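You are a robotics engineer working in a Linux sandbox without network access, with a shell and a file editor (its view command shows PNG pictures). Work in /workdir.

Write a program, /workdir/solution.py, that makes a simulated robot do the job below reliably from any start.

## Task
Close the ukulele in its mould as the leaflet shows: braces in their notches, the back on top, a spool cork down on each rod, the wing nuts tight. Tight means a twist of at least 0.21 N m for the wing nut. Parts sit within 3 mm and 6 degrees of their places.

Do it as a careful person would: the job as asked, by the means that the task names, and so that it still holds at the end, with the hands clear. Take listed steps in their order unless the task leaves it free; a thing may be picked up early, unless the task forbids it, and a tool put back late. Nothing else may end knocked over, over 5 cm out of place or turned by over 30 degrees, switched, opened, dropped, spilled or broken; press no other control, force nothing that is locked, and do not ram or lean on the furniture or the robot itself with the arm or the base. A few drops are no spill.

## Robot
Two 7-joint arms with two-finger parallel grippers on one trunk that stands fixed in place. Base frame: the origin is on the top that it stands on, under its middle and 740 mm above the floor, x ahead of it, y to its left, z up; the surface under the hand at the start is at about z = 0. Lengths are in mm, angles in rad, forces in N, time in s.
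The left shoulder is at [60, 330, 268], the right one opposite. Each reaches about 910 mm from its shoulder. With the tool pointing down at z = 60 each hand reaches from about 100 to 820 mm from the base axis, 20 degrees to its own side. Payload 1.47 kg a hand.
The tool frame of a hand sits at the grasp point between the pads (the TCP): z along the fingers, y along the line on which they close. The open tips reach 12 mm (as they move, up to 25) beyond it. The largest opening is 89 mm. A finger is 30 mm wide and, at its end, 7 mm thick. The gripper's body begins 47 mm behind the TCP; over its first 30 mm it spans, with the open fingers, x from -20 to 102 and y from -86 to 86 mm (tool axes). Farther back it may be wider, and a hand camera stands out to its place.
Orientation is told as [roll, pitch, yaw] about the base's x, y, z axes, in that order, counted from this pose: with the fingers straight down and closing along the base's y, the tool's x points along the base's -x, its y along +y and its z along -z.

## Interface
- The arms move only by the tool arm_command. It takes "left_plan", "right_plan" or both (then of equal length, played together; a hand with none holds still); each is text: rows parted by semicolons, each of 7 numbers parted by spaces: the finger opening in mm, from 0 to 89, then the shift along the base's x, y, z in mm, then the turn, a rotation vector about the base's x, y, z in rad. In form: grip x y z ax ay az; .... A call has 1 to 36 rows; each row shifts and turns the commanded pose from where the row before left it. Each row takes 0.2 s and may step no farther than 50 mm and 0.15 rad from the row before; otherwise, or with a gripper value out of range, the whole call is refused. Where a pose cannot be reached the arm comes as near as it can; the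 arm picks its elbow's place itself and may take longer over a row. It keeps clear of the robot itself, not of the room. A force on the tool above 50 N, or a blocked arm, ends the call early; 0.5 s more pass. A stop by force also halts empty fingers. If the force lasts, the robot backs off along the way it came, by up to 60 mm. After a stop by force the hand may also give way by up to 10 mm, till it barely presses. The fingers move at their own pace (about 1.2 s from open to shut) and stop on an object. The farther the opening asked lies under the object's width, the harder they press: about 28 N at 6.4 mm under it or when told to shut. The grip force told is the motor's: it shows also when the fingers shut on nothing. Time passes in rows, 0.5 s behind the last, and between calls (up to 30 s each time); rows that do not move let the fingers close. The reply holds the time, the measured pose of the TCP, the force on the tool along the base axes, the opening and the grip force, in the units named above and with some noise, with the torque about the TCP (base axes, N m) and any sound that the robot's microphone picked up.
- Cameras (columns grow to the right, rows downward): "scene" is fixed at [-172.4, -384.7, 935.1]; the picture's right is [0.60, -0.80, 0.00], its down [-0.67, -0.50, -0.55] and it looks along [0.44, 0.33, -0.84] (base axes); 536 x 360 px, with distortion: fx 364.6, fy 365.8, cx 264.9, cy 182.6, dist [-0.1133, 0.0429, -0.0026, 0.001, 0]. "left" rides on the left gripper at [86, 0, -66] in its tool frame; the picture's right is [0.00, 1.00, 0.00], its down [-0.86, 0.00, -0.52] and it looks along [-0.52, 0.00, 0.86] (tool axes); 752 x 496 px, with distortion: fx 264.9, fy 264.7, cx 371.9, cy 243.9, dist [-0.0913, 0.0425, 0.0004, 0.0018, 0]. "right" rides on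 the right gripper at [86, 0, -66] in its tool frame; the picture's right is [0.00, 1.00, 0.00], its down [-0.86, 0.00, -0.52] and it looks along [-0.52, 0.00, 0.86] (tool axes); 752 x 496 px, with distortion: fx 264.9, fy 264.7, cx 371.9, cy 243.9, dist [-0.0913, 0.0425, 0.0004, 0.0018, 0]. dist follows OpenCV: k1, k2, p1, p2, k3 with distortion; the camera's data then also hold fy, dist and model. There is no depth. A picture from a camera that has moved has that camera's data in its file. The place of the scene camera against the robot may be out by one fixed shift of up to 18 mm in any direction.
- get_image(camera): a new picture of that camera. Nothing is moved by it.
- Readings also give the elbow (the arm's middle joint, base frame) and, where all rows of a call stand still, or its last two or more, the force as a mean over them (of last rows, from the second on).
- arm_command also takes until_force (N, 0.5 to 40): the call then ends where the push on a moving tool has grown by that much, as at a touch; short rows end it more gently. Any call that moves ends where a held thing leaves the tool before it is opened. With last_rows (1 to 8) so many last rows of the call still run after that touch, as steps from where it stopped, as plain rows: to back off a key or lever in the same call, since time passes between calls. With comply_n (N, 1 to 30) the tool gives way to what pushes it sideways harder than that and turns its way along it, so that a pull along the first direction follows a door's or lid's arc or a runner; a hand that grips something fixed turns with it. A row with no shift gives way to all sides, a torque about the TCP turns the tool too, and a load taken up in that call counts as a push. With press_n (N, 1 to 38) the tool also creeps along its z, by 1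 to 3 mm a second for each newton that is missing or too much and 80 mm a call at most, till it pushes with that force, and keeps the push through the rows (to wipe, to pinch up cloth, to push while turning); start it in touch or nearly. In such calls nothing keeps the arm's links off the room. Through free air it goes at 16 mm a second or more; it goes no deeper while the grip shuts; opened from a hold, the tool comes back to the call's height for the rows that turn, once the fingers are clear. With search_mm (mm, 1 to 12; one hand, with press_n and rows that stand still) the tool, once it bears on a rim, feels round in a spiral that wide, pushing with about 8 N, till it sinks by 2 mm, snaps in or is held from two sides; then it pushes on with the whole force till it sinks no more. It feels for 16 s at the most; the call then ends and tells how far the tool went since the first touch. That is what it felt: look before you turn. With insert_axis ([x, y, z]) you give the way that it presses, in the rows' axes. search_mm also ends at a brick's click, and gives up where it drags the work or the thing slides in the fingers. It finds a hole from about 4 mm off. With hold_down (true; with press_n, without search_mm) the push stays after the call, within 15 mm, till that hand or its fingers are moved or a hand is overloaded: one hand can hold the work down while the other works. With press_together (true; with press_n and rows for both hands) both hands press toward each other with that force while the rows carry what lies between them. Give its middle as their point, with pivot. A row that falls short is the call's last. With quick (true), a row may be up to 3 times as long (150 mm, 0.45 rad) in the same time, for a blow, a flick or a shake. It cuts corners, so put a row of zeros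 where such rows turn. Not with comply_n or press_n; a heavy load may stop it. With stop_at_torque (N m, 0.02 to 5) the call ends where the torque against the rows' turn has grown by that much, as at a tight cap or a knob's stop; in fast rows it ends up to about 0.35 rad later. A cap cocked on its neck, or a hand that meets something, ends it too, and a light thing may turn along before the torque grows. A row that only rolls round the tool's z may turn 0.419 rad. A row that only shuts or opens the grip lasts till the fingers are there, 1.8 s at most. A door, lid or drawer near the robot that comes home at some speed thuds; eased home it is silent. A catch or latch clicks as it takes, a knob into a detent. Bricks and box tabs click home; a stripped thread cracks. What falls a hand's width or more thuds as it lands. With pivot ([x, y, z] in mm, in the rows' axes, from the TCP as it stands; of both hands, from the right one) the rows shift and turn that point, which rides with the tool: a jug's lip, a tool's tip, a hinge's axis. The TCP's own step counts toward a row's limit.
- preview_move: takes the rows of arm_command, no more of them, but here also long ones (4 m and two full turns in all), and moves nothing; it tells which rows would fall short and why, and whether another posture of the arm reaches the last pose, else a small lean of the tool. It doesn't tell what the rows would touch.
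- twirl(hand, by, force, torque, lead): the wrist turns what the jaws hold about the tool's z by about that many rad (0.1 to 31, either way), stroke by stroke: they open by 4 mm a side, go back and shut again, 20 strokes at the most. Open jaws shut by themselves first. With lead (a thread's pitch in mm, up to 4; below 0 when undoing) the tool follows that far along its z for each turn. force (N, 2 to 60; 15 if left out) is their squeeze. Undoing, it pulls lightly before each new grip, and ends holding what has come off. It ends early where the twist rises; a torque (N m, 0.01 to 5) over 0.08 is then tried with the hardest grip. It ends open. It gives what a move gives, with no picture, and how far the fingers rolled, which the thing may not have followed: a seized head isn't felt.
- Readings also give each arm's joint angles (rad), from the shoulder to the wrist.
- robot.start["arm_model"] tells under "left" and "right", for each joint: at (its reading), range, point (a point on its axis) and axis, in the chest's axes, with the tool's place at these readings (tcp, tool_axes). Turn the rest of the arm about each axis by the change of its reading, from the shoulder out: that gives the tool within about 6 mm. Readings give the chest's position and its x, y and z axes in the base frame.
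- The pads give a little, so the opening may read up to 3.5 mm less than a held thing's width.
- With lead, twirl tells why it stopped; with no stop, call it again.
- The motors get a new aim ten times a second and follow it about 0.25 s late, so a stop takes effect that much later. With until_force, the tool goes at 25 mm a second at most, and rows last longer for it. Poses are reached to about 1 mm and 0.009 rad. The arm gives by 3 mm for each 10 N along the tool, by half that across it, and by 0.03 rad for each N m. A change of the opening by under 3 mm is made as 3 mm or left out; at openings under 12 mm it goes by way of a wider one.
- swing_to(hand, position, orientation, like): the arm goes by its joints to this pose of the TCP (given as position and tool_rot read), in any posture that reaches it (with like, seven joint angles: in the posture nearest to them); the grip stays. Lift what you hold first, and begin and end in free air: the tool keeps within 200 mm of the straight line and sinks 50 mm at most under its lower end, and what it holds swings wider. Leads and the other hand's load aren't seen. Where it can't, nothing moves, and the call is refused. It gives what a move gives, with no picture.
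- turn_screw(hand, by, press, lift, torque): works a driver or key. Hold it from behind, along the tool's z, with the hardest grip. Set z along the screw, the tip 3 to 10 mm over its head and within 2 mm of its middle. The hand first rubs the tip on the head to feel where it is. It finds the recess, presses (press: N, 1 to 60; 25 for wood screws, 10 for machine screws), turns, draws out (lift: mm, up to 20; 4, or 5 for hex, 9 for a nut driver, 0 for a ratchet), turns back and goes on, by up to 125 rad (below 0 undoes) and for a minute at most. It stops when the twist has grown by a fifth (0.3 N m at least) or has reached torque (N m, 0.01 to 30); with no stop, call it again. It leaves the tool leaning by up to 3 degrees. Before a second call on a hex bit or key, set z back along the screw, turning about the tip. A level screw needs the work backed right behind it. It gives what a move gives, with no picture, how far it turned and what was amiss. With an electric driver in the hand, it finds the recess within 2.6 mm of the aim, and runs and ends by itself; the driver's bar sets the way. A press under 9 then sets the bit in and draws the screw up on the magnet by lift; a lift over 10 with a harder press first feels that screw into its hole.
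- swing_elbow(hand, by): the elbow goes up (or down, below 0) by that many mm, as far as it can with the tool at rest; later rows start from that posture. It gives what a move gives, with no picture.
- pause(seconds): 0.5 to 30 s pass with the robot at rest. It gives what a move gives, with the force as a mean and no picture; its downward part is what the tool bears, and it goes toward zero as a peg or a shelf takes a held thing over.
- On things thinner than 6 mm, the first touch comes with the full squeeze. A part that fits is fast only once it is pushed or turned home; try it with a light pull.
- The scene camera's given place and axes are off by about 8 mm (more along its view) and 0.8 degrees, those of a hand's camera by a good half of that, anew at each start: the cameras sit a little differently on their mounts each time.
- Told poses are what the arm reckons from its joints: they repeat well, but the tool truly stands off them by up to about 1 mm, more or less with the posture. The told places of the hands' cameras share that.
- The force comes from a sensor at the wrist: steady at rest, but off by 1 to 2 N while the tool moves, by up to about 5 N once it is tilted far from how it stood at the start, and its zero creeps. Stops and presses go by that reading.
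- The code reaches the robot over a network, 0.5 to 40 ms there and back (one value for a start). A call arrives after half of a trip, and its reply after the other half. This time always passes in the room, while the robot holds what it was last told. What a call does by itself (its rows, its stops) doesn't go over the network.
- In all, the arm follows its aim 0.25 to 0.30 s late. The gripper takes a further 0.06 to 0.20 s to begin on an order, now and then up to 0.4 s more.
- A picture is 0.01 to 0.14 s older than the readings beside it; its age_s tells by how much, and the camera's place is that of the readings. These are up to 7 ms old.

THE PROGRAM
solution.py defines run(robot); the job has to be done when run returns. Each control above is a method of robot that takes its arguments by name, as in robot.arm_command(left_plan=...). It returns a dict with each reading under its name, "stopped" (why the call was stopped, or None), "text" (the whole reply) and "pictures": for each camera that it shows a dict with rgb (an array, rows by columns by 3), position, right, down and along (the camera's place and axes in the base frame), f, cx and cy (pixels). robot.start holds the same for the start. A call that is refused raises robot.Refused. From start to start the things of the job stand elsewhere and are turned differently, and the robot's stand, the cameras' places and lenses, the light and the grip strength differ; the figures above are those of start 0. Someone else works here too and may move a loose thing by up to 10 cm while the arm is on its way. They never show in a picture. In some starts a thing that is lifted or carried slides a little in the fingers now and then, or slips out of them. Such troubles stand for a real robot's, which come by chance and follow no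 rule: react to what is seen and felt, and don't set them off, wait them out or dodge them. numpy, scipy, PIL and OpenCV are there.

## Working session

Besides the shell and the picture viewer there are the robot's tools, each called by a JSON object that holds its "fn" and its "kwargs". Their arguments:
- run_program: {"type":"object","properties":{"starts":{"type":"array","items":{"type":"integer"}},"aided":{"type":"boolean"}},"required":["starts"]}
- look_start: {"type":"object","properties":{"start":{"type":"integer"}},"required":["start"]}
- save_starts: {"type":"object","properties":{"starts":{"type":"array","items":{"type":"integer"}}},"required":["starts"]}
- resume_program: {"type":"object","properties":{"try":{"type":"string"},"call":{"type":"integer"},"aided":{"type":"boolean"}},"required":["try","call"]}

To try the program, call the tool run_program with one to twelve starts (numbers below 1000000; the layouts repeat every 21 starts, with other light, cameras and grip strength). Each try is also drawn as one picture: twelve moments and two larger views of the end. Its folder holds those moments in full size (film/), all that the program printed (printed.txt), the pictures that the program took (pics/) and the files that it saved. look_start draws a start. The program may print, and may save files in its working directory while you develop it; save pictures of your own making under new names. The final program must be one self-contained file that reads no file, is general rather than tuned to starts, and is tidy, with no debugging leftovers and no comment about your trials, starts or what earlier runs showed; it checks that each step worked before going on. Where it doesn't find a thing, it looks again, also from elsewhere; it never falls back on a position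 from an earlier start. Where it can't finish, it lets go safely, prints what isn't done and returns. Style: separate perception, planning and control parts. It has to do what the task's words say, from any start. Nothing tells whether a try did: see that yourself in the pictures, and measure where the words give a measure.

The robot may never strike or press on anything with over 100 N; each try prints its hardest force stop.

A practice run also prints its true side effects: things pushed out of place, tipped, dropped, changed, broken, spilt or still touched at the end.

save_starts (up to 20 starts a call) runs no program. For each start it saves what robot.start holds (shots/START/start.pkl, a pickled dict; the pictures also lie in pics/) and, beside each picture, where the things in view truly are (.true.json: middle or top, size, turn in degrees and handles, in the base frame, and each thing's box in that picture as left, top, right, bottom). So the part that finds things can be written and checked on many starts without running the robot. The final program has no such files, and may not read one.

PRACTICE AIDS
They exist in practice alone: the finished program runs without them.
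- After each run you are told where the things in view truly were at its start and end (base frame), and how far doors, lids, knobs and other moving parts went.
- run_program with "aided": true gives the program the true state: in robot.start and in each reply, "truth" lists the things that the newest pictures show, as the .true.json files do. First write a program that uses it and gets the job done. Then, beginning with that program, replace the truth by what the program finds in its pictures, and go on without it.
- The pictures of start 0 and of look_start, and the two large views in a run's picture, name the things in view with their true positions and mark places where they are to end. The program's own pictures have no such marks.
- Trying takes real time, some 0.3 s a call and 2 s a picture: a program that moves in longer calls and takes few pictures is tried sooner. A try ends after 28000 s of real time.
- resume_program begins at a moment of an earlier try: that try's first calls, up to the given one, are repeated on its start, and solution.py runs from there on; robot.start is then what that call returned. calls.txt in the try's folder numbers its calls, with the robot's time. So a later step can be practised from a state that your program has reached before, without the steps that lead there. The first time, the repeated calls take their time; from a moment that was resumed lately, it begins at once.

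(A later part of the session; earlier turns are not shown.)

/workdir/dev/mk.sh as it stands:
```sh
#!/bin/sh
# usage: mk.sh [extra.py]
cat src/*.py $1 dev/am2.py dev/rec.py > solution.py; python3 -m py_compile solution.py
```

```bash
cd /workdir && export OMP_NUM_THREADS=1 OPENBLAS_NUM_THREADS=1 && python3 dev/z8.py 028 029 030 | cut -c1-190
```

```text
028102 1217 wing nut1 [ 411 -233] r c6.9 stand pitch -0.00 w 32.0 call+3 swi [ 555 -262  172] F28 -> 2 [ 485 -230
028102 1242 wing nut2 [ 485 -230] r c12.0 stand pitch -0.66 w 32.8 call+1 arm [ 475 -221  159] F28 -> 0 [ 455 -205
028103 426 back0 [324 427] l c1.6 seat pitch -0.00 w 22.0 call+2 swi [325 435 162] F26 -> 0 [323 427
028103 646 wing nut0 [278 -80] l c0.6 seat pitch 0.00 w 2.9 call+1 arm [278 -78 119] F24 -> 0 [274 -79
028103 835 wing nut0 [308 410] l c1.3 seat pitch 0.00 w 2.9 call+2 swi [362 362 160] F23 -> 0 [355 370
02896 154 wing nut3 [225 359] r c17.2 carry pitch 0.15 w 12.2 call+1 arm [224 356 117] F28 -> 0 [235 367
02898 158 wing nut1 [406 294] l c5.6 stand pitch 0.00 w 32.9 call+3 swi [ 73 756 120] F28 -> 3 [281 323
02898 238 wing nut1 [492 488] l c15.1 carry pitch -0.00 w 33.2 call+3 swi [399 255 123] F28 -> 0 [102 747
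029108 1113 wing nut1 [ 268 -135] r c14.7 carry pitch 0.15 w 31.3 call+1 arm [ 269 -136   87] F28 -> 2 [ 255 -134
029114 490 wing nut0 [ 568 -270] r c0.7 seat pitch 0.00 w 2.7 call+1 arm [ 568 -270  125] F25 -> 1 [ 124 -164
029114 1047 wing nut0 [318 300] r c1.6 seat pitch 0.00 w 2.7 call+1 arm [318 299 126] F25 -> 0 [320 299
029114 1265 wing nut0 [428 260] l c1.3 seat pitch 0.00 w 2.7 call+1 arm [426 259 125] F25 -> []
030118 1126 wing nut0 [ 548 -280] r c1.4 seat pitch 0.00 w 2.9 call+2 swi [ 560 -141  226] F20 -> 2 [ 524 -188
030118 1158 wing nut4 [ 525 -186] r c14.2 carry pitch -0.30 w 22.4 call+1 arm [ 522 -210   87] F23 -> 0 [ 526 -185
030122 925 wing nut3 [ 85 638] l c5.5 stand pitch 0.00 w 32.7 call+1 arm [ 80 660 120] F28 -> 0 [ 82 621
030123 179 middle brace0 [132 164] r c1.7 seat pitch 0.00 w 7.1 call+3 swi [164 165 126] F20 -> 0 [156 180
030123 1172 wing nut1 [102  91] r c9.4 stand pitch 0.00 w 32.9 call+4 arm [423 307  61] F21 -> 2 [442 318
030123 1277 wing nut0 [422 353] l c0.9 seat pitch 0.00 w 2.8 call+1 arm [421 353 125] F18 -> 4 [376 305
030123 1453 wing nut2 [ 416 -260] r c14.4 carry pitch -0.30 w 10.8 call+1 arm [ 418 -255  120] F21 -> 4 [ 352 -280
030126 443 wing nut0 [358 390] l c0.8 seat pitch 0.00 w 2.8 call+2 swi [391 291 169] F24 -> 1 [ 200 -128
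030126 630 wing nut4 [363 336] r c6.6 stand pitch 0.00 w 22.0 call+2 swi [372 302 128] F27 -> 1 [  53 -228
030126 1006 wing nut3 [ 428 -153] r c6.8 stand pitch 0.00 w 22.0 call+2 swi [ 538 -206  122] F27 -> 0 [ 494 -187
030127 186 short brace0 [162  69] r c1.2 seat pitch 0.00 w 6.8 call+1 arm [163  69 118] F28 -> 0 [163  68
030127 1125 wing nut0 [133  27] r c0.9 seat pitch 0.00 w 2.8 call+1 arm [133  26 124] F25 -> 2 [123  20
030127 1157 wing nut2 [123  20] l c13.8 carry pitch -0.15 w 21.1 call+1 arm [126  22  72] F28 -> 4 [122  18
030127 1274 wing nut4 [419 307] l c6.2 stand pitch -0.00 w 22.0 call+2 swi [458 320 148] F28 -> 3 [567 299
030127 1560 wing nut0 [589 280] l c1.4 seat pitch 0.00 w 2.8 call+1 arm [587 279 115] F25 -> 0 [588 278
('back0', 'seat') {'ok': 26, 'slip': 1}
('brace0', 'carry') {'ok': 6}
('brace0', 'seat') {'ok': 83, 'slip': 2, 'miss': 1}
('brace1', 'pass') {'ok': 3}
('spool0', 'seat') {'ok': 134}
('wing nut0', 'carry') {'ok': 1, 'miss': 25}
('wing nut0', 'seat') {'ok': 128, 'slip': 10}
('wing nut1', 'carry') {'ok': 38, 'slip': 2}
('wing nut1', 'stand') {'ok': 82, 'slip': 3}
('wing nut2', 'carry') {'ok': 8, 'slip': 2}
('wing nut2', 'stand') {'slip': 1, 'ok': 14}
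('wing nut3', 'carry') {'ok': 9, 'slip': 1}
('wing nut3', 'stand') {'miss': 4, 'ok': 15, 'slip': 2}
('wing nut4', 'carry') {'ok': 5, 'slip': 1}
('wing nut4', 'stand') {'miss': 3, 'ok': 19, 'slip': 2}
```

```bash
cd /workdir && export OMP_NUM_THREADS=1 OPENBLAS_NUM_THREADS=1 && python3 dev/lg.py 030_start126 | grep -E "snap" | tail -3; python3 dev/lg.py 030_start122 | grep -E "snap" | tail -3; (time timeout 560 python3 dev/mc.py 030_start118 26 30 1) 2>&1 | grep -v "^$" | head -3 & (timeout 560 python3 dev/mc.py 030_start127 27 30 2); wait
```

```text
1180 snap23 wing nut2 [322 364] l c8.7 stand
1194 snap24 wing nut3 [322 367] r c7.3 stand
1228 snap25 wing nut0 [ 578 -190] r c1.4 seat
1150 snap25 wing nut3 [570 216] l c6.5 stand
1185 snap26 wing nut0 [ 78 590] l c1.5 seat
1193 snap27 wing nut0 [ 77 584] l c1.4 seat
030_start118 [358.  40.   0.] cramped 30 of 183 no move 11 [322 232]z0r0c6 [148  92]z0r4c4 [-282  -21]z0r0c96 [ 325 -412]z0r4c6 [252 231]z0r3c1 [306 227]z0r1c4 [-238 -307]z0r2c89 [-197  318]z0r0c51 [ 262 -420]z0r0c1 [ 306 -229]z0r3c4 [-347 -112]z0r0c166
real	0m34.331s
user	0m33.550s
030_start127 [359.  40.   0.] cramped 30 of 143 no move 9 [-317  -99]z0r0c159 [-242 -289]z0r0c106 [121 -29]z0r0c1 [  53 -125]z14r2c1 [-260 -293]z0r4c122 [-349 -296]z0r0c81 [-189 -381]z0r0c34 [ 235 -426]z0r0c1 [303 365]z0r3c4
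```

```bash
cd /workdir && export OMP_NUM_THREADS=1 OPENBLAS_NUM_THREADS=1 && sh dev/mk.sh dev/x4.py && (timeout 500 python3 dev/dry.py 24 2>&1 | tail -5 | cut -c1-200); cp -r src bak/src_031
```

```text
calls 475 pics 64 27 s
30072
```

{"fn": "run_program", "kwargs": {"starts": [139,140,141,144,146,148,153,155,156], "aided": true}}

```text
start 139: the program ran to its end; ended at 1473 s after 883 calls; force stops 0; side effects: none; picture: runs/031_start139/film.png
truly, at the start (base frame, mm): middle brace middle [98.0, 210.0, 7.0], turned 90.0 degrees; short brace middle [104.0, 113.0, 7.0], turned 155.0 degrees; long brace middle [184.0, -19.0, 10.0], turned -159.0 degrees; ukulele back middle [362.0, 303.0, 13.0], turned -179.0 degrees; clamp spool middle [451.0, -159.0, 9.0], turned -168.0 degrees; clamp spool middle [115.0, -79.0, 9.0], turned -113.0 degrees; clamp spool middle [174.0, -250.0, 9.0], turned -114.0 degrees; clamp spool middle [265.0, -218.0, 9.0], turned -137.0 degrees; clamp spool middle [349.0, -198.0, 9.0], turned 137.0 degrees; wing nut middle [427.0, -223.0, 7.0], turned -134.0 degrees; wing nut middle [100.0, 13.0, 7.0], turned -3.0 degrees; wing nut middle [569.0, -216.0, 7.0], turned 2.0 degrees; wing nut middle [516.0, -234.0, 7.0], turned 29.0 degrees; wing nut middle [404.0, -274.0, 7.0], turned -90.0 degrees; ukulele leaflet middle [617.0, 40.0, 133.0], turned -90.0 degrees; rectifier valve middle [418.0, -339.0, 57.0], turned -90.0 degrees
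truly, at the end (base frame, mm): ukulele back middle [358.0, 40.0, 83.0], turned -90.0 degrees; clamp spool middle [448.0, -16.0, 82.0], turned 155.0 degrees; clamp spool middle [285.0, 119.0, 82.0], turned 75.0 degrees; clamp spool middle [268.0, -15.0, 82.0], turned -19.0 degrees; clamp spool middle [431.0, 118.0, 82.0], turned 127.0 degrees; clamp spool middle [358.0, -91.0, 82.0], turned 35.0 degrees; wing nut middle [358.0, -91.0, 99.0], turned -81.0 degrees; wing nut middle [430.0, 118.0, 99.0], turned -79.0 degrees; wing nut middle [286.0, 118.0, 99.0], turned 13.0 degrees; wing nut middle [268.0, -15.0, 99.0], turned -48.0 degrees; wing nut middle [448.0, -15.0, 99.0], turned 11.0 degrees; rectifier valve middle [418.0, -339.0, 57.0], turned -90.0 degrees; small valve middle [418.0, -393.0, 43.0], turned -90.0 degrees; power valve middle [333.0, -339.0, 49.0], turned -90.0 degrees; small valve middle [333.0, -393.0, 43.0], turned -90.0 degrees; power valve middle [248.0, -339.0, 49.0], turned -90.0 degrees
[246] Trying again: the right arm was stopped: stopped (left hand): the held thing left the tool; the commanded pose is now the measured one
[366] Trying again: the spool gives way in the fingers
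[482] Trying again: the wing nut has slipped out
[665] Trying again: the wing nut has slipped out
[1045] Trying again: the wing nut has slipped out
[1085] Trying again: the wing nut has slipped out
[1472] The ukulele is closed and clamped.
real s 1895 cpu 115

start 140: the program ran to its end; ended at 1367 s after 817 calls; force stops 0; side effects: none; picture: runs/031_start140/film.png
truly, at the start (base frame, mm): middle brace middle [85.0, 635.0, 7.0], turned 133.0 degrees; short brace middle [231.0, 684.0, 4.0], turned -153.0 degrees; long brace middle [170.0, 538.0, 10.0], turned 75.0 degrees; ukulele back middle [378.0, 758.0, 13.0], turned 180.0 degrees; clamp spool middle [103.0, 443.0, 9.0], turned -121.0 degrees; clamp spool middle [450.0, 208.0, 9.0], turned -112.0 degrees; clamp spool middle [316.0, 241.0, 9.0], turned -156.0 degrees; clamp spool middle [590.0, 199.0, 9.0], turned -158.0 degrees; wing nut middle [288.0, 318.0, 7.0], turned 45.0 degrees; wing nut middle [245.0, 224.0, 7.0], turned -30.0 degrees; wing nut middle [409.0, 286.0, 7.0], turned 21.0 degrees; wing nut middle [484.0, 490.0, 7.0], turned -101.0 degrees; wing nut middle [138.0, 384.0, 7.0], turned 125.0 degrees; rectifier valve middle [418.0, 111.0, 57.0], turned -90.0 degrees; power valve middle [333.0, 111.0, 49.0], turned -90.0 degrees; small valve middle [418.0, 57.0, 43.0], turned -90.0 degrees
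truly, at the end (base frame, mm): ukulele back middle [358.0, 490.0, 83.0], turned -90.0 degrees; clamp spool middle [357.0, 360.0, 82.0], turned 134.0 degrees; clamp spool middle [430.0, 568.0, 82.0], turned -103.0 degrees; clamp spool middle [268.0, 435.0, 82.0], turned 116.0 degrees; clamp spool middle [448.0, 435.0, 82.0], turned 42.0 degrees; clamp spool middle [286.0, 568.0, 82.0], turned 12.0 degrees; wing nut middle [358.0, 360.0, 99.0], turned 69.0 degrees; wing nut middle [286.0, 568.0, 99.0], turned 91.0 degrees; wing nut middle [268.0, 435.0, 99.0], turned 91.0 degrees; wing nut middle [430.0, 568.0, 99.0], turned -49.0 degrees; rectifier valve middle [418.0, 111.0, 57.0], turned -90.0 degrees; power valve middle [333.0, 111.0, 49.0], turned -90.0 degrees; small valve middle [418.0, 57.0, 43.0], turned -90.0 degrees; small valve middle [333.0, 57.0, 43.0], turned -90.0 degrees; power valve middle [248.0, 111.0, 49.0], turned -90.0 degrees; small valve middle [248.0, 57.0, 43.0], turned -90.0 degrees
[1366] The ukulele is closed and clamped.
real s 1725 cpu 92

start 141: the program ran to its end; ended at 1369 s after 829 calls; force stops 0; side effects: none; picture: runs/031_start141/film.png
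truly, at the start (base frame, mm): middle brace middle [88.0, -140.0, 7.0], turned -172.0 degrees; long brace middle [164.0, -162.0, 11.0], turned -166.0 degrees; ukulele back middle [328.0, 258.0, 13.0], turned -180.0 degrees; clamp spool middle [177.0, -303.0, 9.0], turned -16.0 degrees; clamp spool middle [338.0, -234.0, 9.0], turned 119.0 degrees; clamp spool middle [5.0, -219.0, 9.0], turned 120.0 degrees; clamp spool middle [272.0, -252.0, 9.0], turned -14.0 degrees; clamp spool middle [456.0, -276.0, 9.0], turned -25.0 degrees; wing nut middle [94.0, -50.0, 7.0], turned 175.0 degrees; wing nut middle [218.0, -181.0, 7.0], turned 52.0 degrees; wing nut middle [523.0, -345.0, 7.0], turned 144.0 degrees; wing nut middle [621.0, -253.0, 7.0], turned 156.0 degrees; wing nut middle [244.0, -314.0, 7.0], turned 85.0 degrees; ukulele leaflet middle [567.0, -10.0, 133.0], turned -90.0 degrees; rectifier valve middle [368.0, -389.0, 57.0], turned -90.0 degrees; power valve middle [283.0, -389.0, 49.0], turned -90.0 degrees
truly, at the end (base frame, mm): ukulele back middle [308.0, -9.0, 83.0], turned -90.0 degrees; clamp spool middle [398.0, -65.0, 82.0], turned 7.0 degrees; clamp spool middle [307.0, -140.0, 82.0], turned 83.0 degrees; clamp spool middle [235.0, 68.0, 82.0], turned -49.0 degrees; clamp spool middle [380.0, 68.0, 82.0], turned -84.0 degrees; clamp spool middle [218.0, -66.0, 82.0], turned 60.0 degrees; wing nut middle [308.0, -140.0, 99.0], turned -85.0 degrees; wing nut middle [380.0, 68.0, 99.0], turned -172.0 degrees; wing nut middle [236.0, 68.0, 99.0], turned 9.0 degrees; wing nut middle [398.0, -65.0, 99.0], turned 130.0 degrees; wing nut middle [218.0, -65.0, 99.0], turned 160.0 degrees; rectifier valve middle [368.0, -389.0, 57.0], turned -90.0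 degrees; small valve middle [368.0, -443.0, 43.0], turned -90.0 degrees; power valve middle [283.0, -389.0, 49.0], turned -90.0 degrees; small valve middle [283.0, -443.0, 43.0], turned -90.0 degrees; valve block middle [283.0, -415.0, 10.0], turned -90.0 degrees
[990] Trying again: the wing nut has slipped out
[1368] The ukulele is closed and clamped.
real s 1785 cpu 97

start 144: the program ran to its end; ended at 3399 s after 1770 calls; force stops 0; side effects: none; picture: runs/031_start144/film.png
truly, at the start (base frame, mm): middle brace middle [132.0, 164.0, 7.0], turned 31.0 degrees; short brace middle [173.0, -84.0, 10.0], turned -89.0 degrees; long brace middle [237.0, 60.0, 7.0], turned -4.0 degrees; ukulele back middle [369.0, 335.0, 13.0], turned 172.0 degrees; clamp spool middle [213.0, -217.0, 9.0], turned -48.0 degrees; clamp spool middle [78.0, -90.0, 9.0], turned -27.0 degrees; clamp spool middle [352.0, -189.0, 9.0], turned 48.0 degrees; clamp spool middle [109.0, -193.0, 9.0], turned -40.0 degrees; clamp spool middle [517.0, -241.0, 9.0], turned -71.0 degrees; wing nut middle [480.0, -83.0, 7.0], turned 102.0 degrees; wing nut middle [106.0, 83.0, 7.0], turned 26.0 degrees; wing nut middle [565.0, -310.0, 7.0], turned -127.0 degrees; wing nut middle [267.0, -151.0, 7.0], turned -76.0 degrees; wing nut middle [485.0, -157.0, 7.0], turned -140.0 degrees; rectifier valve middle [418.0, -339.0, 57.0], turned -90.0 degrees; power valve middle [333.0, -339.0, 49.0], turned -90.0 degrees
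truly, at the end (base frame, mm): ukulele back middle [358.0, 39.0, 83.0], turned -90.0 degrees; clamp spool middle [285.0, 118.0, 82.0], turned -21.0 degrees; clamp spool middle [430.0, 118.0, 82.0], turned 38.0 degrees; clamp spool middle [357.0, -90.0, 82.0], turned 6.0 degrees; clamp spool middle [449.0, -15.0, 82.0], turned -151.0 degrees; clamp spool middle [267.0, -15.0, 82.0], turned 118.0 degrees; wing nut middle [478.0, -100.0, 9.0], turned -71.0 degrees; wing nut middle [448.0, -15.0, 99.0], turned 7.0 degrees; wing nut middle [268.0, -15.0, 99.0], turned -47.0 degrees; wing nut middle [286.0, 118.0, 99.0], turned -174.0 degrees; wing nut middle [358.0, -91.0, 99.0], turned -81.0 degrees; rectifier valve middle [418.0, -339.0, 57.0], turned -90.0 degrees; small valve middle [418.0, -393.0, 43.0], turned -90.0 degrees; power valve middle [333.0, -339.0, 49.0], turned -90.0 degrees; small valve middle [333.0, -393.0, 43.0], turned -90.0 degrees; power valve middle [248.0, -339.0, 49.0], turned -90.0 degrees
[152] Trying again: the wing nut has slipped out
[1178] Trying again: no wing nut that can be taken is to be seen
[1256] Trying again: no wing nut that can be taken is to be seen
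[1333] Trying again: no wing nut that can be taken is to be seen
[1404] Trying again: no wing nut that can be taken is to be seen
[1465] Trying again: no wing nut that can be taken is to be seen
[1535] Trying again: no wing nut that can be taken is to be seen
[1619] Trying again: no wing nut that can be taken is to be seen
[1693] Trying again: no wing nut that can be taken is to be seen
[1762] Trying again: no wing nut that can be taken is to be seen
[1835] Trying again: no wing nut that can be taken is to be seen
[1909] Trying again: no wing nut that can be taken is to be seen
[1974] Trying again: no wing nut that can be taken is to be seen
[2045] Trying again: no wing nut that can be taken is to be seen
[2138] Trying again: no wing nut that can be taken is to be seen
[2209] Trying again: no wing nut that can be taken is to be seen
[2282] Trying again: no wing nut that can be taken is to be seen
[2354] Trying again: no wing nut that can be taken is to be seen
[2426] Trying again: no wing nut that can be taken is to be seen
[2489] Trying again: no wing nut that can be taken is to be seen
[2561] Trying again: no wing nut that can be taken is to be seen
[2648] Trying again: no wing nut that can be taken is to be seen
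[2721] Trying again: no wing nut that can be taken is to be seen
[2786] Trying again: no wing nut that can be taken is to be seen
[2859] Trying again: no wing nut that can be taken is to be seen
[2937] Trying again: no wing nut that can be taken is to be seen
[3003] Trying again: no wing nut that can be taken is to be seen
[3074] Trying again: no wing nut that can be taken is to be seen
[3169] Trying again: no wing nut that can be taken is to be seen
[3240] Trying again: no wing nut that can be taken is to be seen
[3312] Trying again: no wing nut that can be taken is to be seen
[3385] Trying again: no wing nut that can be taken is to be seen
[3399] Giving up: no wing nut gets into its place
[3399] Not in place: wing nut
real s 4370 cpu 547

start 146: the program ran to its end; ended at 1269 s after 776 calls; force stops 0; side effects: none; picture: runs/031_start146/film.png
truly, at the start (base frame, mm): middle brace middle [213.0, -94.0, 10.0], turned 39.0 degrees; short brace middle [129.0, 245.0, 7.0], turned 26.0 degrees; long brace middle [105.0, 30.0, 7.0], turned 32.0 degrees; ukulele back middle [362.0, 292.0, 13.0], turned -172.0 degrees; clamp spool middle [234.0, -220.0, 9.0], turned 177.0 degrees; clamp spool middle [593.0, -271.0, 9.0], turned 12.0 degrees; clamp spool middle [459.0, -161.0, 9.0], turned 41.0 degrees; clamp spool middle [541.0, -351.0, 9.0], turned -30.0 degrees; clamp spool middle [528.0, -224.0, 9.0], turned 171.0 degrees; wing nut middle [120.0, -112.0, 7.0], turned 98.0 degrees; wing nut middle [368.0, -249.0, 7.0], turned -70.0 degrees; wing nut middle [38.0, -99.0, 7.0], turned -32.0 degrees; wing nut middle [140.0, -230.0, 7.0], turned 105.0 degrees; wing nut middle [484.0, 1.0, 7.0], turned 79.0 degrees; ukulele leaflet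 middle [615.0, 57.0, 133.0], turned -89.0 degrees; power valve middle [333.0, -339.0, 49.0], turned -90.0 degrees
truly, at the end (base frame, mm): ukulele back middle [358.0, 41.0, 83.0], turned -90.0 degrees; clamp spool middle [431.0, 117.0, 82.0], turned -85.0 degrees; clamp spool middle [268.0, -15.0, 82.0], turned 161.0 degrees; clamp spool middle [285.0, 117.0, 82.0], turned -161.0 degrees; clamp spool middle [449.0, -15.0, 82.0], turned -164.0 degrees; clamp spool middle [358.0, -90.0, 82.0], turned -127.0 degrees; wing nut middle [358.0, -90.0, 99.0], turned -55.0 degrees; wing nut middle [448.0, -15.0, 99.0], turned -171.0 degrees; wing nut middle [286.0, 118.0, 99.0], turned -176.0 degrees; wing nut middle [268.0, -15.0, 99.0], turned -57.0 degrees; wing nut middle [430.0, 118.0, 99.0], turned -83.0 degrees; rectifier valve middle [418.0, -339.0, 57.0], turned -90.0 degrees; small valve middle [418.0, -393.0, 43.0], turned -90.0 degrees; power valve middle [333.0, -339.0, 49.0], turned -90.0 degrees; small valve middle [333.0, -393.0, 43.0], turned -90.0 degrees; power valve middle [248.0, -339.0, 49.0], turned -90.0 degrees
[613] Trying again: the fingers missed the wing nut
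[1269] The ukulele is closed and clamped.
real s 1652 cpu 77

start 148: the program ran to its end; ended at 1449 s after 877 calls; force stops 0; side effects: none; picture: runs/031_start148/film.png
truly, at the start (base frame, mm): middle brace middle [110.0, 109.0, 7.0], turned 23.0 degrees; short brace middle [163.0, 69.0, 7.0], turned 1.0 degrees; long brace middle [240.0, 24.0, 9.0], turned 179.0 degrees; ukulele back middle [405.0, 278.0, 13.0], turned 171.0 degrees; clamp spool middle [49.0, -186.0, 9.0], turned 135.0 degrees; clamp spool middle [206.0, -261.0, 9.0], turned -95.0 degrees; clamp spool middle [541.0, -328.0, 9.0], turned -19.0 degrees; clamp spool middle [127.0, -244.0, 9.0], turned -2.0 degrees; clamp spool middle [365.0, -160.0, 9.0], turned 11.0 degrees; wing nut middle [298.0, -254.0, 7.0], turned -57.0 degrees; wing nut middle [443.0, -133.0, 7.0], turned 117.0 degrees; wing nut middle [403.0, -229.0, 7.0], turned -162.0 degrees; wing nut middle [285.0, -138.0, 7.0], turned 132.0 degrees; wing nut middle [458.0, -208.0, 7.0], turned -123.0 degrees; rectifier valve middle [418.0, -339.0, 57.0], turned -90.0 degrees; power valve middle [333.0, -339.0, 49.0], turned -90.0 degrees
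truly, at the end (base frame, mm): ukulele back middle [359.0, 40.0, 83.0], turned -90.0 degrees; clamp spool middle [268.0, -15.0, 82.0], turned 25.0 degrees; clamp spool middle [286.0, 118.0, 82.0], turned 136.0 degrees; clamp spool middle [358.0, -91.0, 82.0], turned -133.0 degrees; clamp spool middle [448.0, -15.0, 82.0], turned -146.0 degrees; clamp spool middle [430.0, 119.0, 82.0], turned 18.0 degrees; wing nut middle [448.0, -15.0, 99.0], turned -172.0 degrees; wing nut middle [358.0, -90.0, 99.0], turned 101.0 degrees; wing nut middle [286.0, 118.0, 99.0], turned -174.0 degrees; wing nut middle [430.0, 118.0, 99.0], turned -143.0 degrees; wing nut middle [268.0, -15.0, 99.0], turned -172.0 degrees; rectifier valve middle [418.0, -339.0, 57.0], turned -90.0 degrees; small valve middle [418.0, -393.0, 43.0], turned -90.0 degrees; power valve middle [333.0, -339.0, 49.0], turned -90.0 degrees; small valve middle [333.0, -393.0, 43.0], turned -90.0 degrees; power valve middle [248.0, -339.0, 49.0], turned -90.0 degrees
[363] Trying again: the back does not go into its place
[887] Trying again: the fingers missed the wing nut
[1449] The ukulele is closed and clamped.
real s 1869 cpu 95

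start 153: the program ran to its end; ended at 1394 s after 851 calls; force stops 0; side effects: none; picture: runs/031_start153/film.png
truly, at the start (base frame, mm): middle brace middle [260.0, -182.0, 7.0], turned 154.0 degrees; short brace middle [194.0, 328.0, 7.0], turned 11.0 degrees; long brace middle [196.0, 55.0, 11.0], turned -38.0 degrees; ukulele back middle [375.0, 310.0, 13.0], turned -179.0 degrees; clamp spool middle [83.0, 22.0, 9.0], turned 89.0 degrees; clamp spool middle [83.0, -206.0, 9.0], turned -112.0 degrees; clamp spool middle [408.0, -244.0, 9.0], turned -60.0 degrees; clamp spool middle [417.0, -166.0, 9.0], turned 73.0 degrees; clamp spool middle [556.0, -313.0, 9.0], turned -19.0 degrees; wing nut middle [548.0, -236.0, 7.0], turned 80.0 degrees; wing nut middle [169.0, -326.0, 7.0], turned -98.0 degrees; wing nut middle [491.0, 122.0, 7.0], turned -154.0 degrees; wing nut middle [242.0, -270.0, 7.0], turned 45.0 degrees; wing nut middle [199.0, -198.0, 7.0], turned -86.0 degrees; power valve middle [333.0, -339.0, 49.0], turned -90.0 degrees; rectifier valve middle [418.0, -339.0, 57.0], turned -90.0 degrees
truly, at the end (base frame, mm): ukulele back middle [359.0, 40.0, 83.0], turned -90.0 degrees; clamp spool middle [430.0, 118.0, 82.0], turned 1.0 degrees; clamp spool middle [285.0, 118.0, 82.0], turned 147.0 degrees; clamp spool middle [357.0, -91.0, 82.0], turned -124.0 degrees; clamp spool middle [267.0, -15.0, 82.0], turned 161.0 degrees; clamp spool middle [448.0, -16.0, 82.0], turned -47.0 degrees; wing nut middle [448.0, -15.0, 99.0], turned 7.0 degrees; wing nut middle [430.0, 118.0, 99.0], turned -85.0 degrees; wing nut middle [286.0, 118.0, 99.0], turned 7.0 degrees; wing nut middle [358.0, -90.0, 99.0], turned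 -86.0 degrees; wing nut middle [268.0, -15.0, 99.0], turned 125.0 degrees; rectifier valve middle [418.0, -339.0, 57.0], turned -90.0 degrees; small valve middle [418.0, -393.0, 43.0], turned -90.0 degrees; power valve middle [333.0, -339.0, 49.0], turned -90.0 degrees; small valve middle [333.0, -393.0, 43.0], turned -90.0 degrees; power valve middle [248.0, -339.0, 49.0], turned -90.0 degrees
[1029] Trying again: something is in the way at the wing nut
[1393] The ukulele is closed and clamped.
real s 1807 cpu 92

start 155: the program ran to its end; ended at 1308 s after 791 calls; force stops 0; side effects: none; picture: runs/031_start155/film.png
truly, at the start (base frame, mm): middle brace middle [225.0, -109.0, 9.0], turned 23.0 degrees; short brace middle [413.0, 250.0, 7.0], turned -90.0 degrees; long brace middle [81.0, -126.0, 7.0], turned 4.0 degrees; ukulele back middle [442.0, 358.0, 13.0], turned 177.0 degrees; clamp spool middle [178.0, -309.0, 9.0], turned -106.0 degrees; clamp spool middle [99.0, -9.0, 9.0], turned -156.0 degrees; clamp spool middle [348.0, -207.0, 9.0], turned -178.0 degrees; clamp spool middle [337.0, -134.0, 9.0], turned -72.0 degrees; clamp spool middle [658.0, -307.0, 9.0], turned 28.0 degrees; wing nut middle [273.0, -248.0, 7.0], turned 2.0 degrees; wing nut middle [88.0, 83.0, 7.0], turned 125.0 degrees; wing nut middle [644.0, -216.0, 7.0], turned -59.0 degrees; wing nut middle [400.0, -262.0, 7.0], turned 98.0 degrees; wing nut middle [484.0, -145.0, 7.0], turned -10.0 degrees; power valve middle [333.0, -339.0, 49.0], turned -90.0 degrees; rectifier valve middle [418.0, -339.0, 57.0], turned -90.0 degrees
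truly, at the end (base frame, mm): ukulele back middle [358.0, 40.0, 83.0], turned -90.0 degrees; clamp spool middle [449.0, -15.0, 82.0], turned -150.0 degrees; clamp spool middle [430.0, 118.0, 82.0], turned 116.0 degrees; clamp spool middle [268.0, -15.0, 82.0], turned -53.0 degrees; clamp spool middle [286.0, 118.0, 82.0], turned 51.0 degrees; clamp spool middle [359.0, -90.0, 82.0], turned -98.0 degrees; wing nut middle [430.0, 118.0, 99.0], turned 33.0 degrees; wing nut middle [286.0, 118.0, 99.0], turned 10.0 degrees; wing nut middle [358.0, -90.0, 99.0], turned -82.0 degrees; wing nut middle [448.0, -15.0, 99.0], turned -83.0 degrees; wing nut middle [268.0, -15.0, 99.0], turned 5.0 degrees; rectifier valve middle [418.0, -339.0, 57.0], turned -90.0 degrees; small valve middle [418.0, -393.0, 43.0], turned -90.0 degrees; power valve middle [333.0, -339.0, 49.0], turned -90.0 degrees; small valve middle [333.0, -393.0, 43.0], turned -90.0 degrees; power valve middle [248.0, -339.0, 49.0], turned -90.0 degrees
[189] Trying again: no way for the left arm
[399] Trying again: the fingers missed the spool
[1308] The ukulele is closed and clamped.
real s 1640 cpu 79

start 156: the program ran to its end; ended at 1299 s after 781 calls; force stops 0; side effects: none; picture: runs/031_start156/film.png
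truly, at the start (base frame, mm): middle brace middle [126.0, 130.0, 7.0], turned 16.0 degrees; short brace middle [66.0, 154.0, 7.0], turned 12.0 degrees; long brace middle [53.0, -199.0, 7.0], turned 160.0 degrees; ukulele back middle [355.0, 332.0, 13.0], turned 179.0 degrees; clamp spool middle [88.0, -58.0, 9.0], turned 133.0 degrees; clamp spool middle [508.0, -331.0, 9.0], turned 119.0 degrees; clamp spool middle [366.0, -246.0, 9.0], turned 1.0 degrees; clamp spool middle [658.0, -232.0, 9.0], turned 156.0 degrees; clamp spool middle [549.0, -217.0, 9.0], turned -175.0 degrees; wing nut middle [221.0, -275.0, 7.0], turned -109.0 degrees; wing nut middle [226.0, -211.0, 7.0], turned -177.0 degrees; wing nut middle [267.0, -128.0, 7.0], turned 42.0 degrees; wing nut middle [132.0, -162.0, 7.0], turned 97.0 degrees; wing nut middle [467.0, -172.0, 7.0], turned -19.0 degrees; rectifier valve middle [418.0, -339.0, 57.0], turned -90.0 degrees; power valve middle [333.0, -339.0, 49.0], turned -90.0 degrees
truly, at the end (base frame, mm): ukulele back middle [359.0, 40.0, 83.0], turned -90.0 degrees; clamp spool middle [286.0, 118.0, 82.0], turned -169.0 degrees; clamp spool middle [448.0, -15.0, 82.0], turned 12.0 degrees; clamp spool middle [430.0, 118.0, 82.0], turned -84.0 degrees; clamp spool middle [267.0, -15.0, 82.0], turned -86.0 degrees; clamp spool middle [358.0, -90.0, 82.0], turned -111.0 degrees; wing nut middle [448.0, -15.0, 99.0], turned -85.0 degrees; wing nut middle [268.0, -15.0, 99.0], turned 128.0 degrees; wing nut middle [430.0, 118.0, 99.0], turned 37.0 degrees; wing nut middle [358.0, -90.0, 99.0], turned 98.0 degrees; wing nut middle [286.0, 118.0, 99.0], turned -21.0 degrees; rectifier valve middle [418.0, -339.0, 57.0], turned -90.0 degrees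; small valve middle [418.0, -393.0, 43.0], turned -90.0 degrees; power valve middle [333.0, -339.0, 49.0], turned -90.0 degrees; small valve middle [333.0, -393.0, 43.0], turned -90.0 degrees; power valve middle [248.0, -339.0, 49.0], turned -90.0 degrees
[1134] Trying again: the fingers missed the wing nut
[1299] The ukulele is closed and clamped.
real s 1657 cpu 85
```

```bash
cd /workdir; python3 dev/lg.py 031_start144 | grep -E "snap|!!" | cut -c1-150 | head -36; ls runs/031_start144/film | head -20
```

```text
112 snap0 wing nut3 [471 -84] r c17.2 carry
153   !! Trying again: the wing nut has slipped out
163 snap1 middle brace0 [133 163] r c1.6 seat
207 snap2 short brace0 [173 -85] l c1.4 seat
239 snap3 long brace0 [236  60] r c9.1 slide
251 snap4 long brace0 [238  61] r c9.2 slide
271 snap5 long brace0 [238 259] r c1.6 seat
278 snap6 long brace0 [242 253] r c1.3 seat
300 snap7 back0 [369 334] l c1.6 seat
327 snap8 spool0 [ 517 -240] r c0.6 seat
365 snap9 spool0 [ 212 -217] l c0.9 seat
393 snap10 spool0 [ 351 -188] r c0.6 seat
420 snap11 spool0 [ 78 -91] l c2.0 seat
448 snap12 spool0 [ 107 -193] l c1.4 seat
470 snap13 wing nut1 [ 572 -314] r c6.7 stand
498 snap14 wing nut0 [ 388 -210] r c0.7 seat
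625 snap15 wing nut1 [ 274 -149] l c6.8 stand
654 snap16 wing nut0 [328 310] l c1.2 seat
786 snap17 wing nut3 [ 491 -163] r c9.0 stand
795 snap18 wing nut1 [ 491 -163] r c7.0 stand
818 snap19 wing nut0 [ 558 -280] r c0.9 seat
951 snap20 wing nut1 [103  90] r c9.3 stand
978 snap21 wing nut0 [398 310] l c1.0 seat
1178   !! Trying again: no wing nut that can be taken is to be seen
1257   !! Trying again: no wing nut that can be taken is to be seen
1334   !! Trying again: no wing nut that can be taken is to be seen
1404   !! Trying again: no wing nut that can be taken is to be seen
1466   !! Trying again: no wing nut that can be taken is to be seen
1536   !! Trying again: no wing nut that can be taken is to be seen
1619   !! Trying again: no wing nut that can be taken is to be seen
1694   !! Trying again: no wing nut that can be taken is to be seen
1763   !! Trying again: no wing nut that can be taken is to be seen
1835   !! Trying again: no wing nut that can be taken is to be seen
1910   !! Trying again: no wing nut that can be taken is to be seen
1974   !! Trying again: no wing nut that can be taken is to be seen
2045   !! Trying again: no wing nut that can be taken is to be seen
00_0s.png
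01_80s.png
02_170s.png
03_331s.png
04_521s.png
05_885s.png
06_1091s.png
07_1502s.png
08_1853s.png
09_2550s.png
10_2977s.png
11_3399s.png
```

View /workdir/runs/031_start144/film.png

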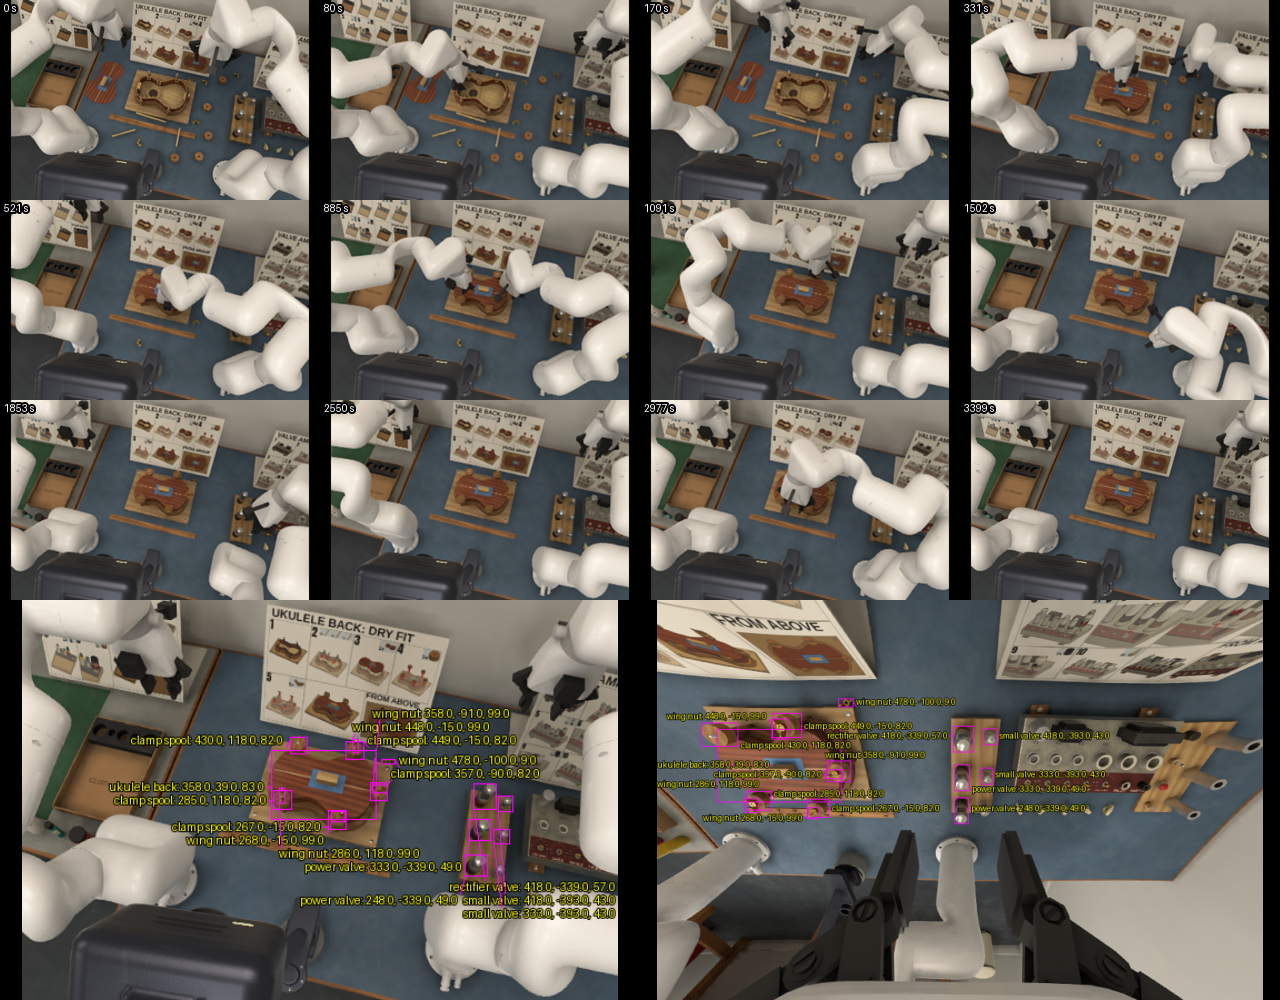

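```bash
cd /workdir && export OMP_NUM_THREADS=1 OPENBLAS_NUM_THREADS=1 && python3 dev/lg.py 031_start144 108 165 | cut -c1-170; python3 dev/p5.py 031_start144 21 | cut -c1-600; cat dev/x4.py | head -60
```

```text
108.6 r swi  -> [331.9 -27.6 213.9] y-1.54 o88.8 F[-0.1 -0.1  0. ] Tz0.00 
   look view 60
112.2 r swi  -> [266.1  39.8 207.7] y-3.14 o88.8 F[-0.1 -0.2  0. ] Tz0.02 
   look view 62
112 snap0 wing nut3 [471 -84] r c17.2 carry
139.7 r arm 1 g46 d[0. 0. 0.] a0.00  -> [266.2  39.6 207.7] y-3.14 o46.0 F[-0.2 -0.3  0.1] Tz0.02 
142.7 r swi  -> [404.5 -85.9 158.9] y-1.77 o46.0 F[-0.5 -0.1  0.2] Tz0.01 
145.8 r swi  -> [494.7 -81.9 115.6] y-0.01 o46.0 F[-0.6 -0.2 -0.1] Tz0.00 
   look come_down 66
146.8 r arm 2 g46 d[ -1.   -0.9 -48. ] a0.00  -> [494.4 -82.9  67.6] y-0.01 o46.0 F[-0.2 -0.3  0.1] Tz0.00 
   look come_down 68
150.2 r arm 9 g46 d[  0.    0.5 -42.1] a0.05 until=4 -> [494.2 -82.2  26.2] y0.05 o46.0 F[-0.2 -0.2  0.1] Tz-0.01 
151.5 r arm 1 g0 d[0. 0. 0.] a0.00  -> [496.7 -80.9  30. ] y0.05 o8.8 F[1.9 1.1 5.5] Tz0.00 
152.8 r arm 4 g0 d[ 0.  0. 90.] a0.00  -> [494.  -82.5  88.8] y0.05 o0.0 F[-0.1 -0.4  0. ] Tz0.00  the held thing left the tool; the commanded pose is now the
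153   !! Trying again: the wing nut has slipped out
154.3 r pau  -> [493.9 -82.3  88.5] y0.05 o0.0 F[ 0.  -0.3  0. ] Tz0.00 
155.9 r arm 1 g42 d[0. 0. 0.] a0.00  -> [493.9 -82.3  88.5] y0.05 o41.5 F[-0.1 -0.4  0.1] Tz0.00 
157.0 r arm 2 g42 d[-0.1  0.2 14.7] a0.00 until=15 -> [493.9 -82.3 103.7] y0.04 o41.5 F[-0.2 -0.2  0. ] Tz-0.01 
160.5 r swi  -> [ 392.7 -151.4  220.4] y-2.54 o41.5 F[-0.2 -0.3 -0.1] Tz0.01 
   look view 76
163.0 r swi  -> [ 521.1 -194.8  223.8] y-1.73 o41.5 F[-0.1 -0.2  0. ] Tz-0.02 
   look view 78
163 snap1 middle brace0 [133 163] r c1.6 seat
[('wing nut', array([477.2, -98.3,   0. ]), 0, np.float64(109.4)), ('wing nut', array([398.1, 309.8,   0. ]), 0, np.float64(120.0)), ('brace rest', array([198.6,  46.8,   0. ]), 0, np.float64(90.0))]
wing nut [398. 310.] r0 L cost 1.0 (0.3,0.6) pitch 0 op 22 hov 90/90 q5 -0.0/0.0 -> seat 0
# ---- development hooks ----
import sys as _sys, zlib as _zl
_KINDS={k.name:k for k in BRACES+[BACK,SPOOL,NUT,BRACE_REST]}
def _pt(p): return p and (p.kind.name,p.pose.copy(),p.rest,float(p.belief))
def _snap(job):
    rig=job.rig; r=rig.hands[0].robot
    return dict(call=sum(l[0] not in('note','start') for l in r.log)+r.__dict__.get('base',0),mould=rig.mould,maps=_zl.compress(_pk.dumps((rig.bench.carved,rig.bench.mat_views>0))),parts=[_pt(p) for p in rig.parts],
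      seats=[[(s.part and rig.parts.index(s.part),s.done) for s in step] for step in job.steps],start=r.__dict__.get('first',r.log[0][2]),surveys=rig.surveys,
      hands={h.name:(h.camera.mount,h.camera.mat_colour,h.camera.frame,h.grip,h.told_aim,0) for h in rig.hands},readings={k:v for k,v in rig.hands[0].readings.items() if k not in('pictures','truth')})
def _restore(robot,s):
    robot.start=dict(s['start']); robot.first=s['start']; robot.base=s['call']; job=Job(robot); rig=job.rig
    rig.hands[0].readings.update(s['readings']); rig.mould=s['mould']; rig.surveys=s['surveys']
    c,m=_pk.loads(_zl.decompress(s['maps'])); rig.bench.carved,rig.bench.mat_views=c,m.astype(np.uint8)
    rig.parts=[Part(_KINDS[k],T,r,b) for k,T,r,b in s['parts']]
    for step,ii in zip(job.steps,s['seats']):
        for seat,(i,seat.done) in zip(step,ii): seat.part=None if i is None else rig.parts[i]
    for h in rig.hands: c=h.camera; c.mount,c.mat_colour,c.frame,h.grip,h.told_aim,_=s['hands'][h.name]
    rig.update_space(); return job
_look=Rig.look
def _look2(self,hand):
    f=_sys._getframe(1); f=f.f_back if f.f_code.co_name=='look_at_held' else f; L=f.f_locals
    hand.robot.note(tag=f.f_code.co_name,held=_pt(hand.held),part=_pt(L.get('part')) if isinstance(L.get('part'),Part) else None,goal=L.get('goal'),pose=hand.pose)
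    return _look(self,hand)
Rig.look=_look2
_adv=Job.advance
def _adv2(self,seats):
    self.rig.hands[0].robot.note(tag='snap',snap=_snap(self)); return _adv(self,seats)
Job.advance=_adv2
_come_down=come_down
def come_down(rig,hand,move):
    d=move.delivery; what='%s%d %s %s c%.1f %s'%(move.part.kind.name,move.part.rest,place(move.part.pose)[:2].round().astype(int),hand.name[0],move.cost,'seat' if d.seat else 'pass' if d.passed else move.grasp.use)
    hand.robot.note(tag='move',what=what,grasp=move.grasp.tool,reach=move.reach.pose,to=d.reach.pose); return _come_down(rig,hand,move)
_print=print
def print(*a):
    f=_sys._getframe(1); job=f.f_locals.get('self') or f.f_locals.get('job')
    if isinstance(job,Job):
        r=job.rig.hands[0]; r.robot.note(tag='print',text=' '.join(map(str,a))); a=('[%d]'%r.readings['time'],)+a
    _print(*a)
```

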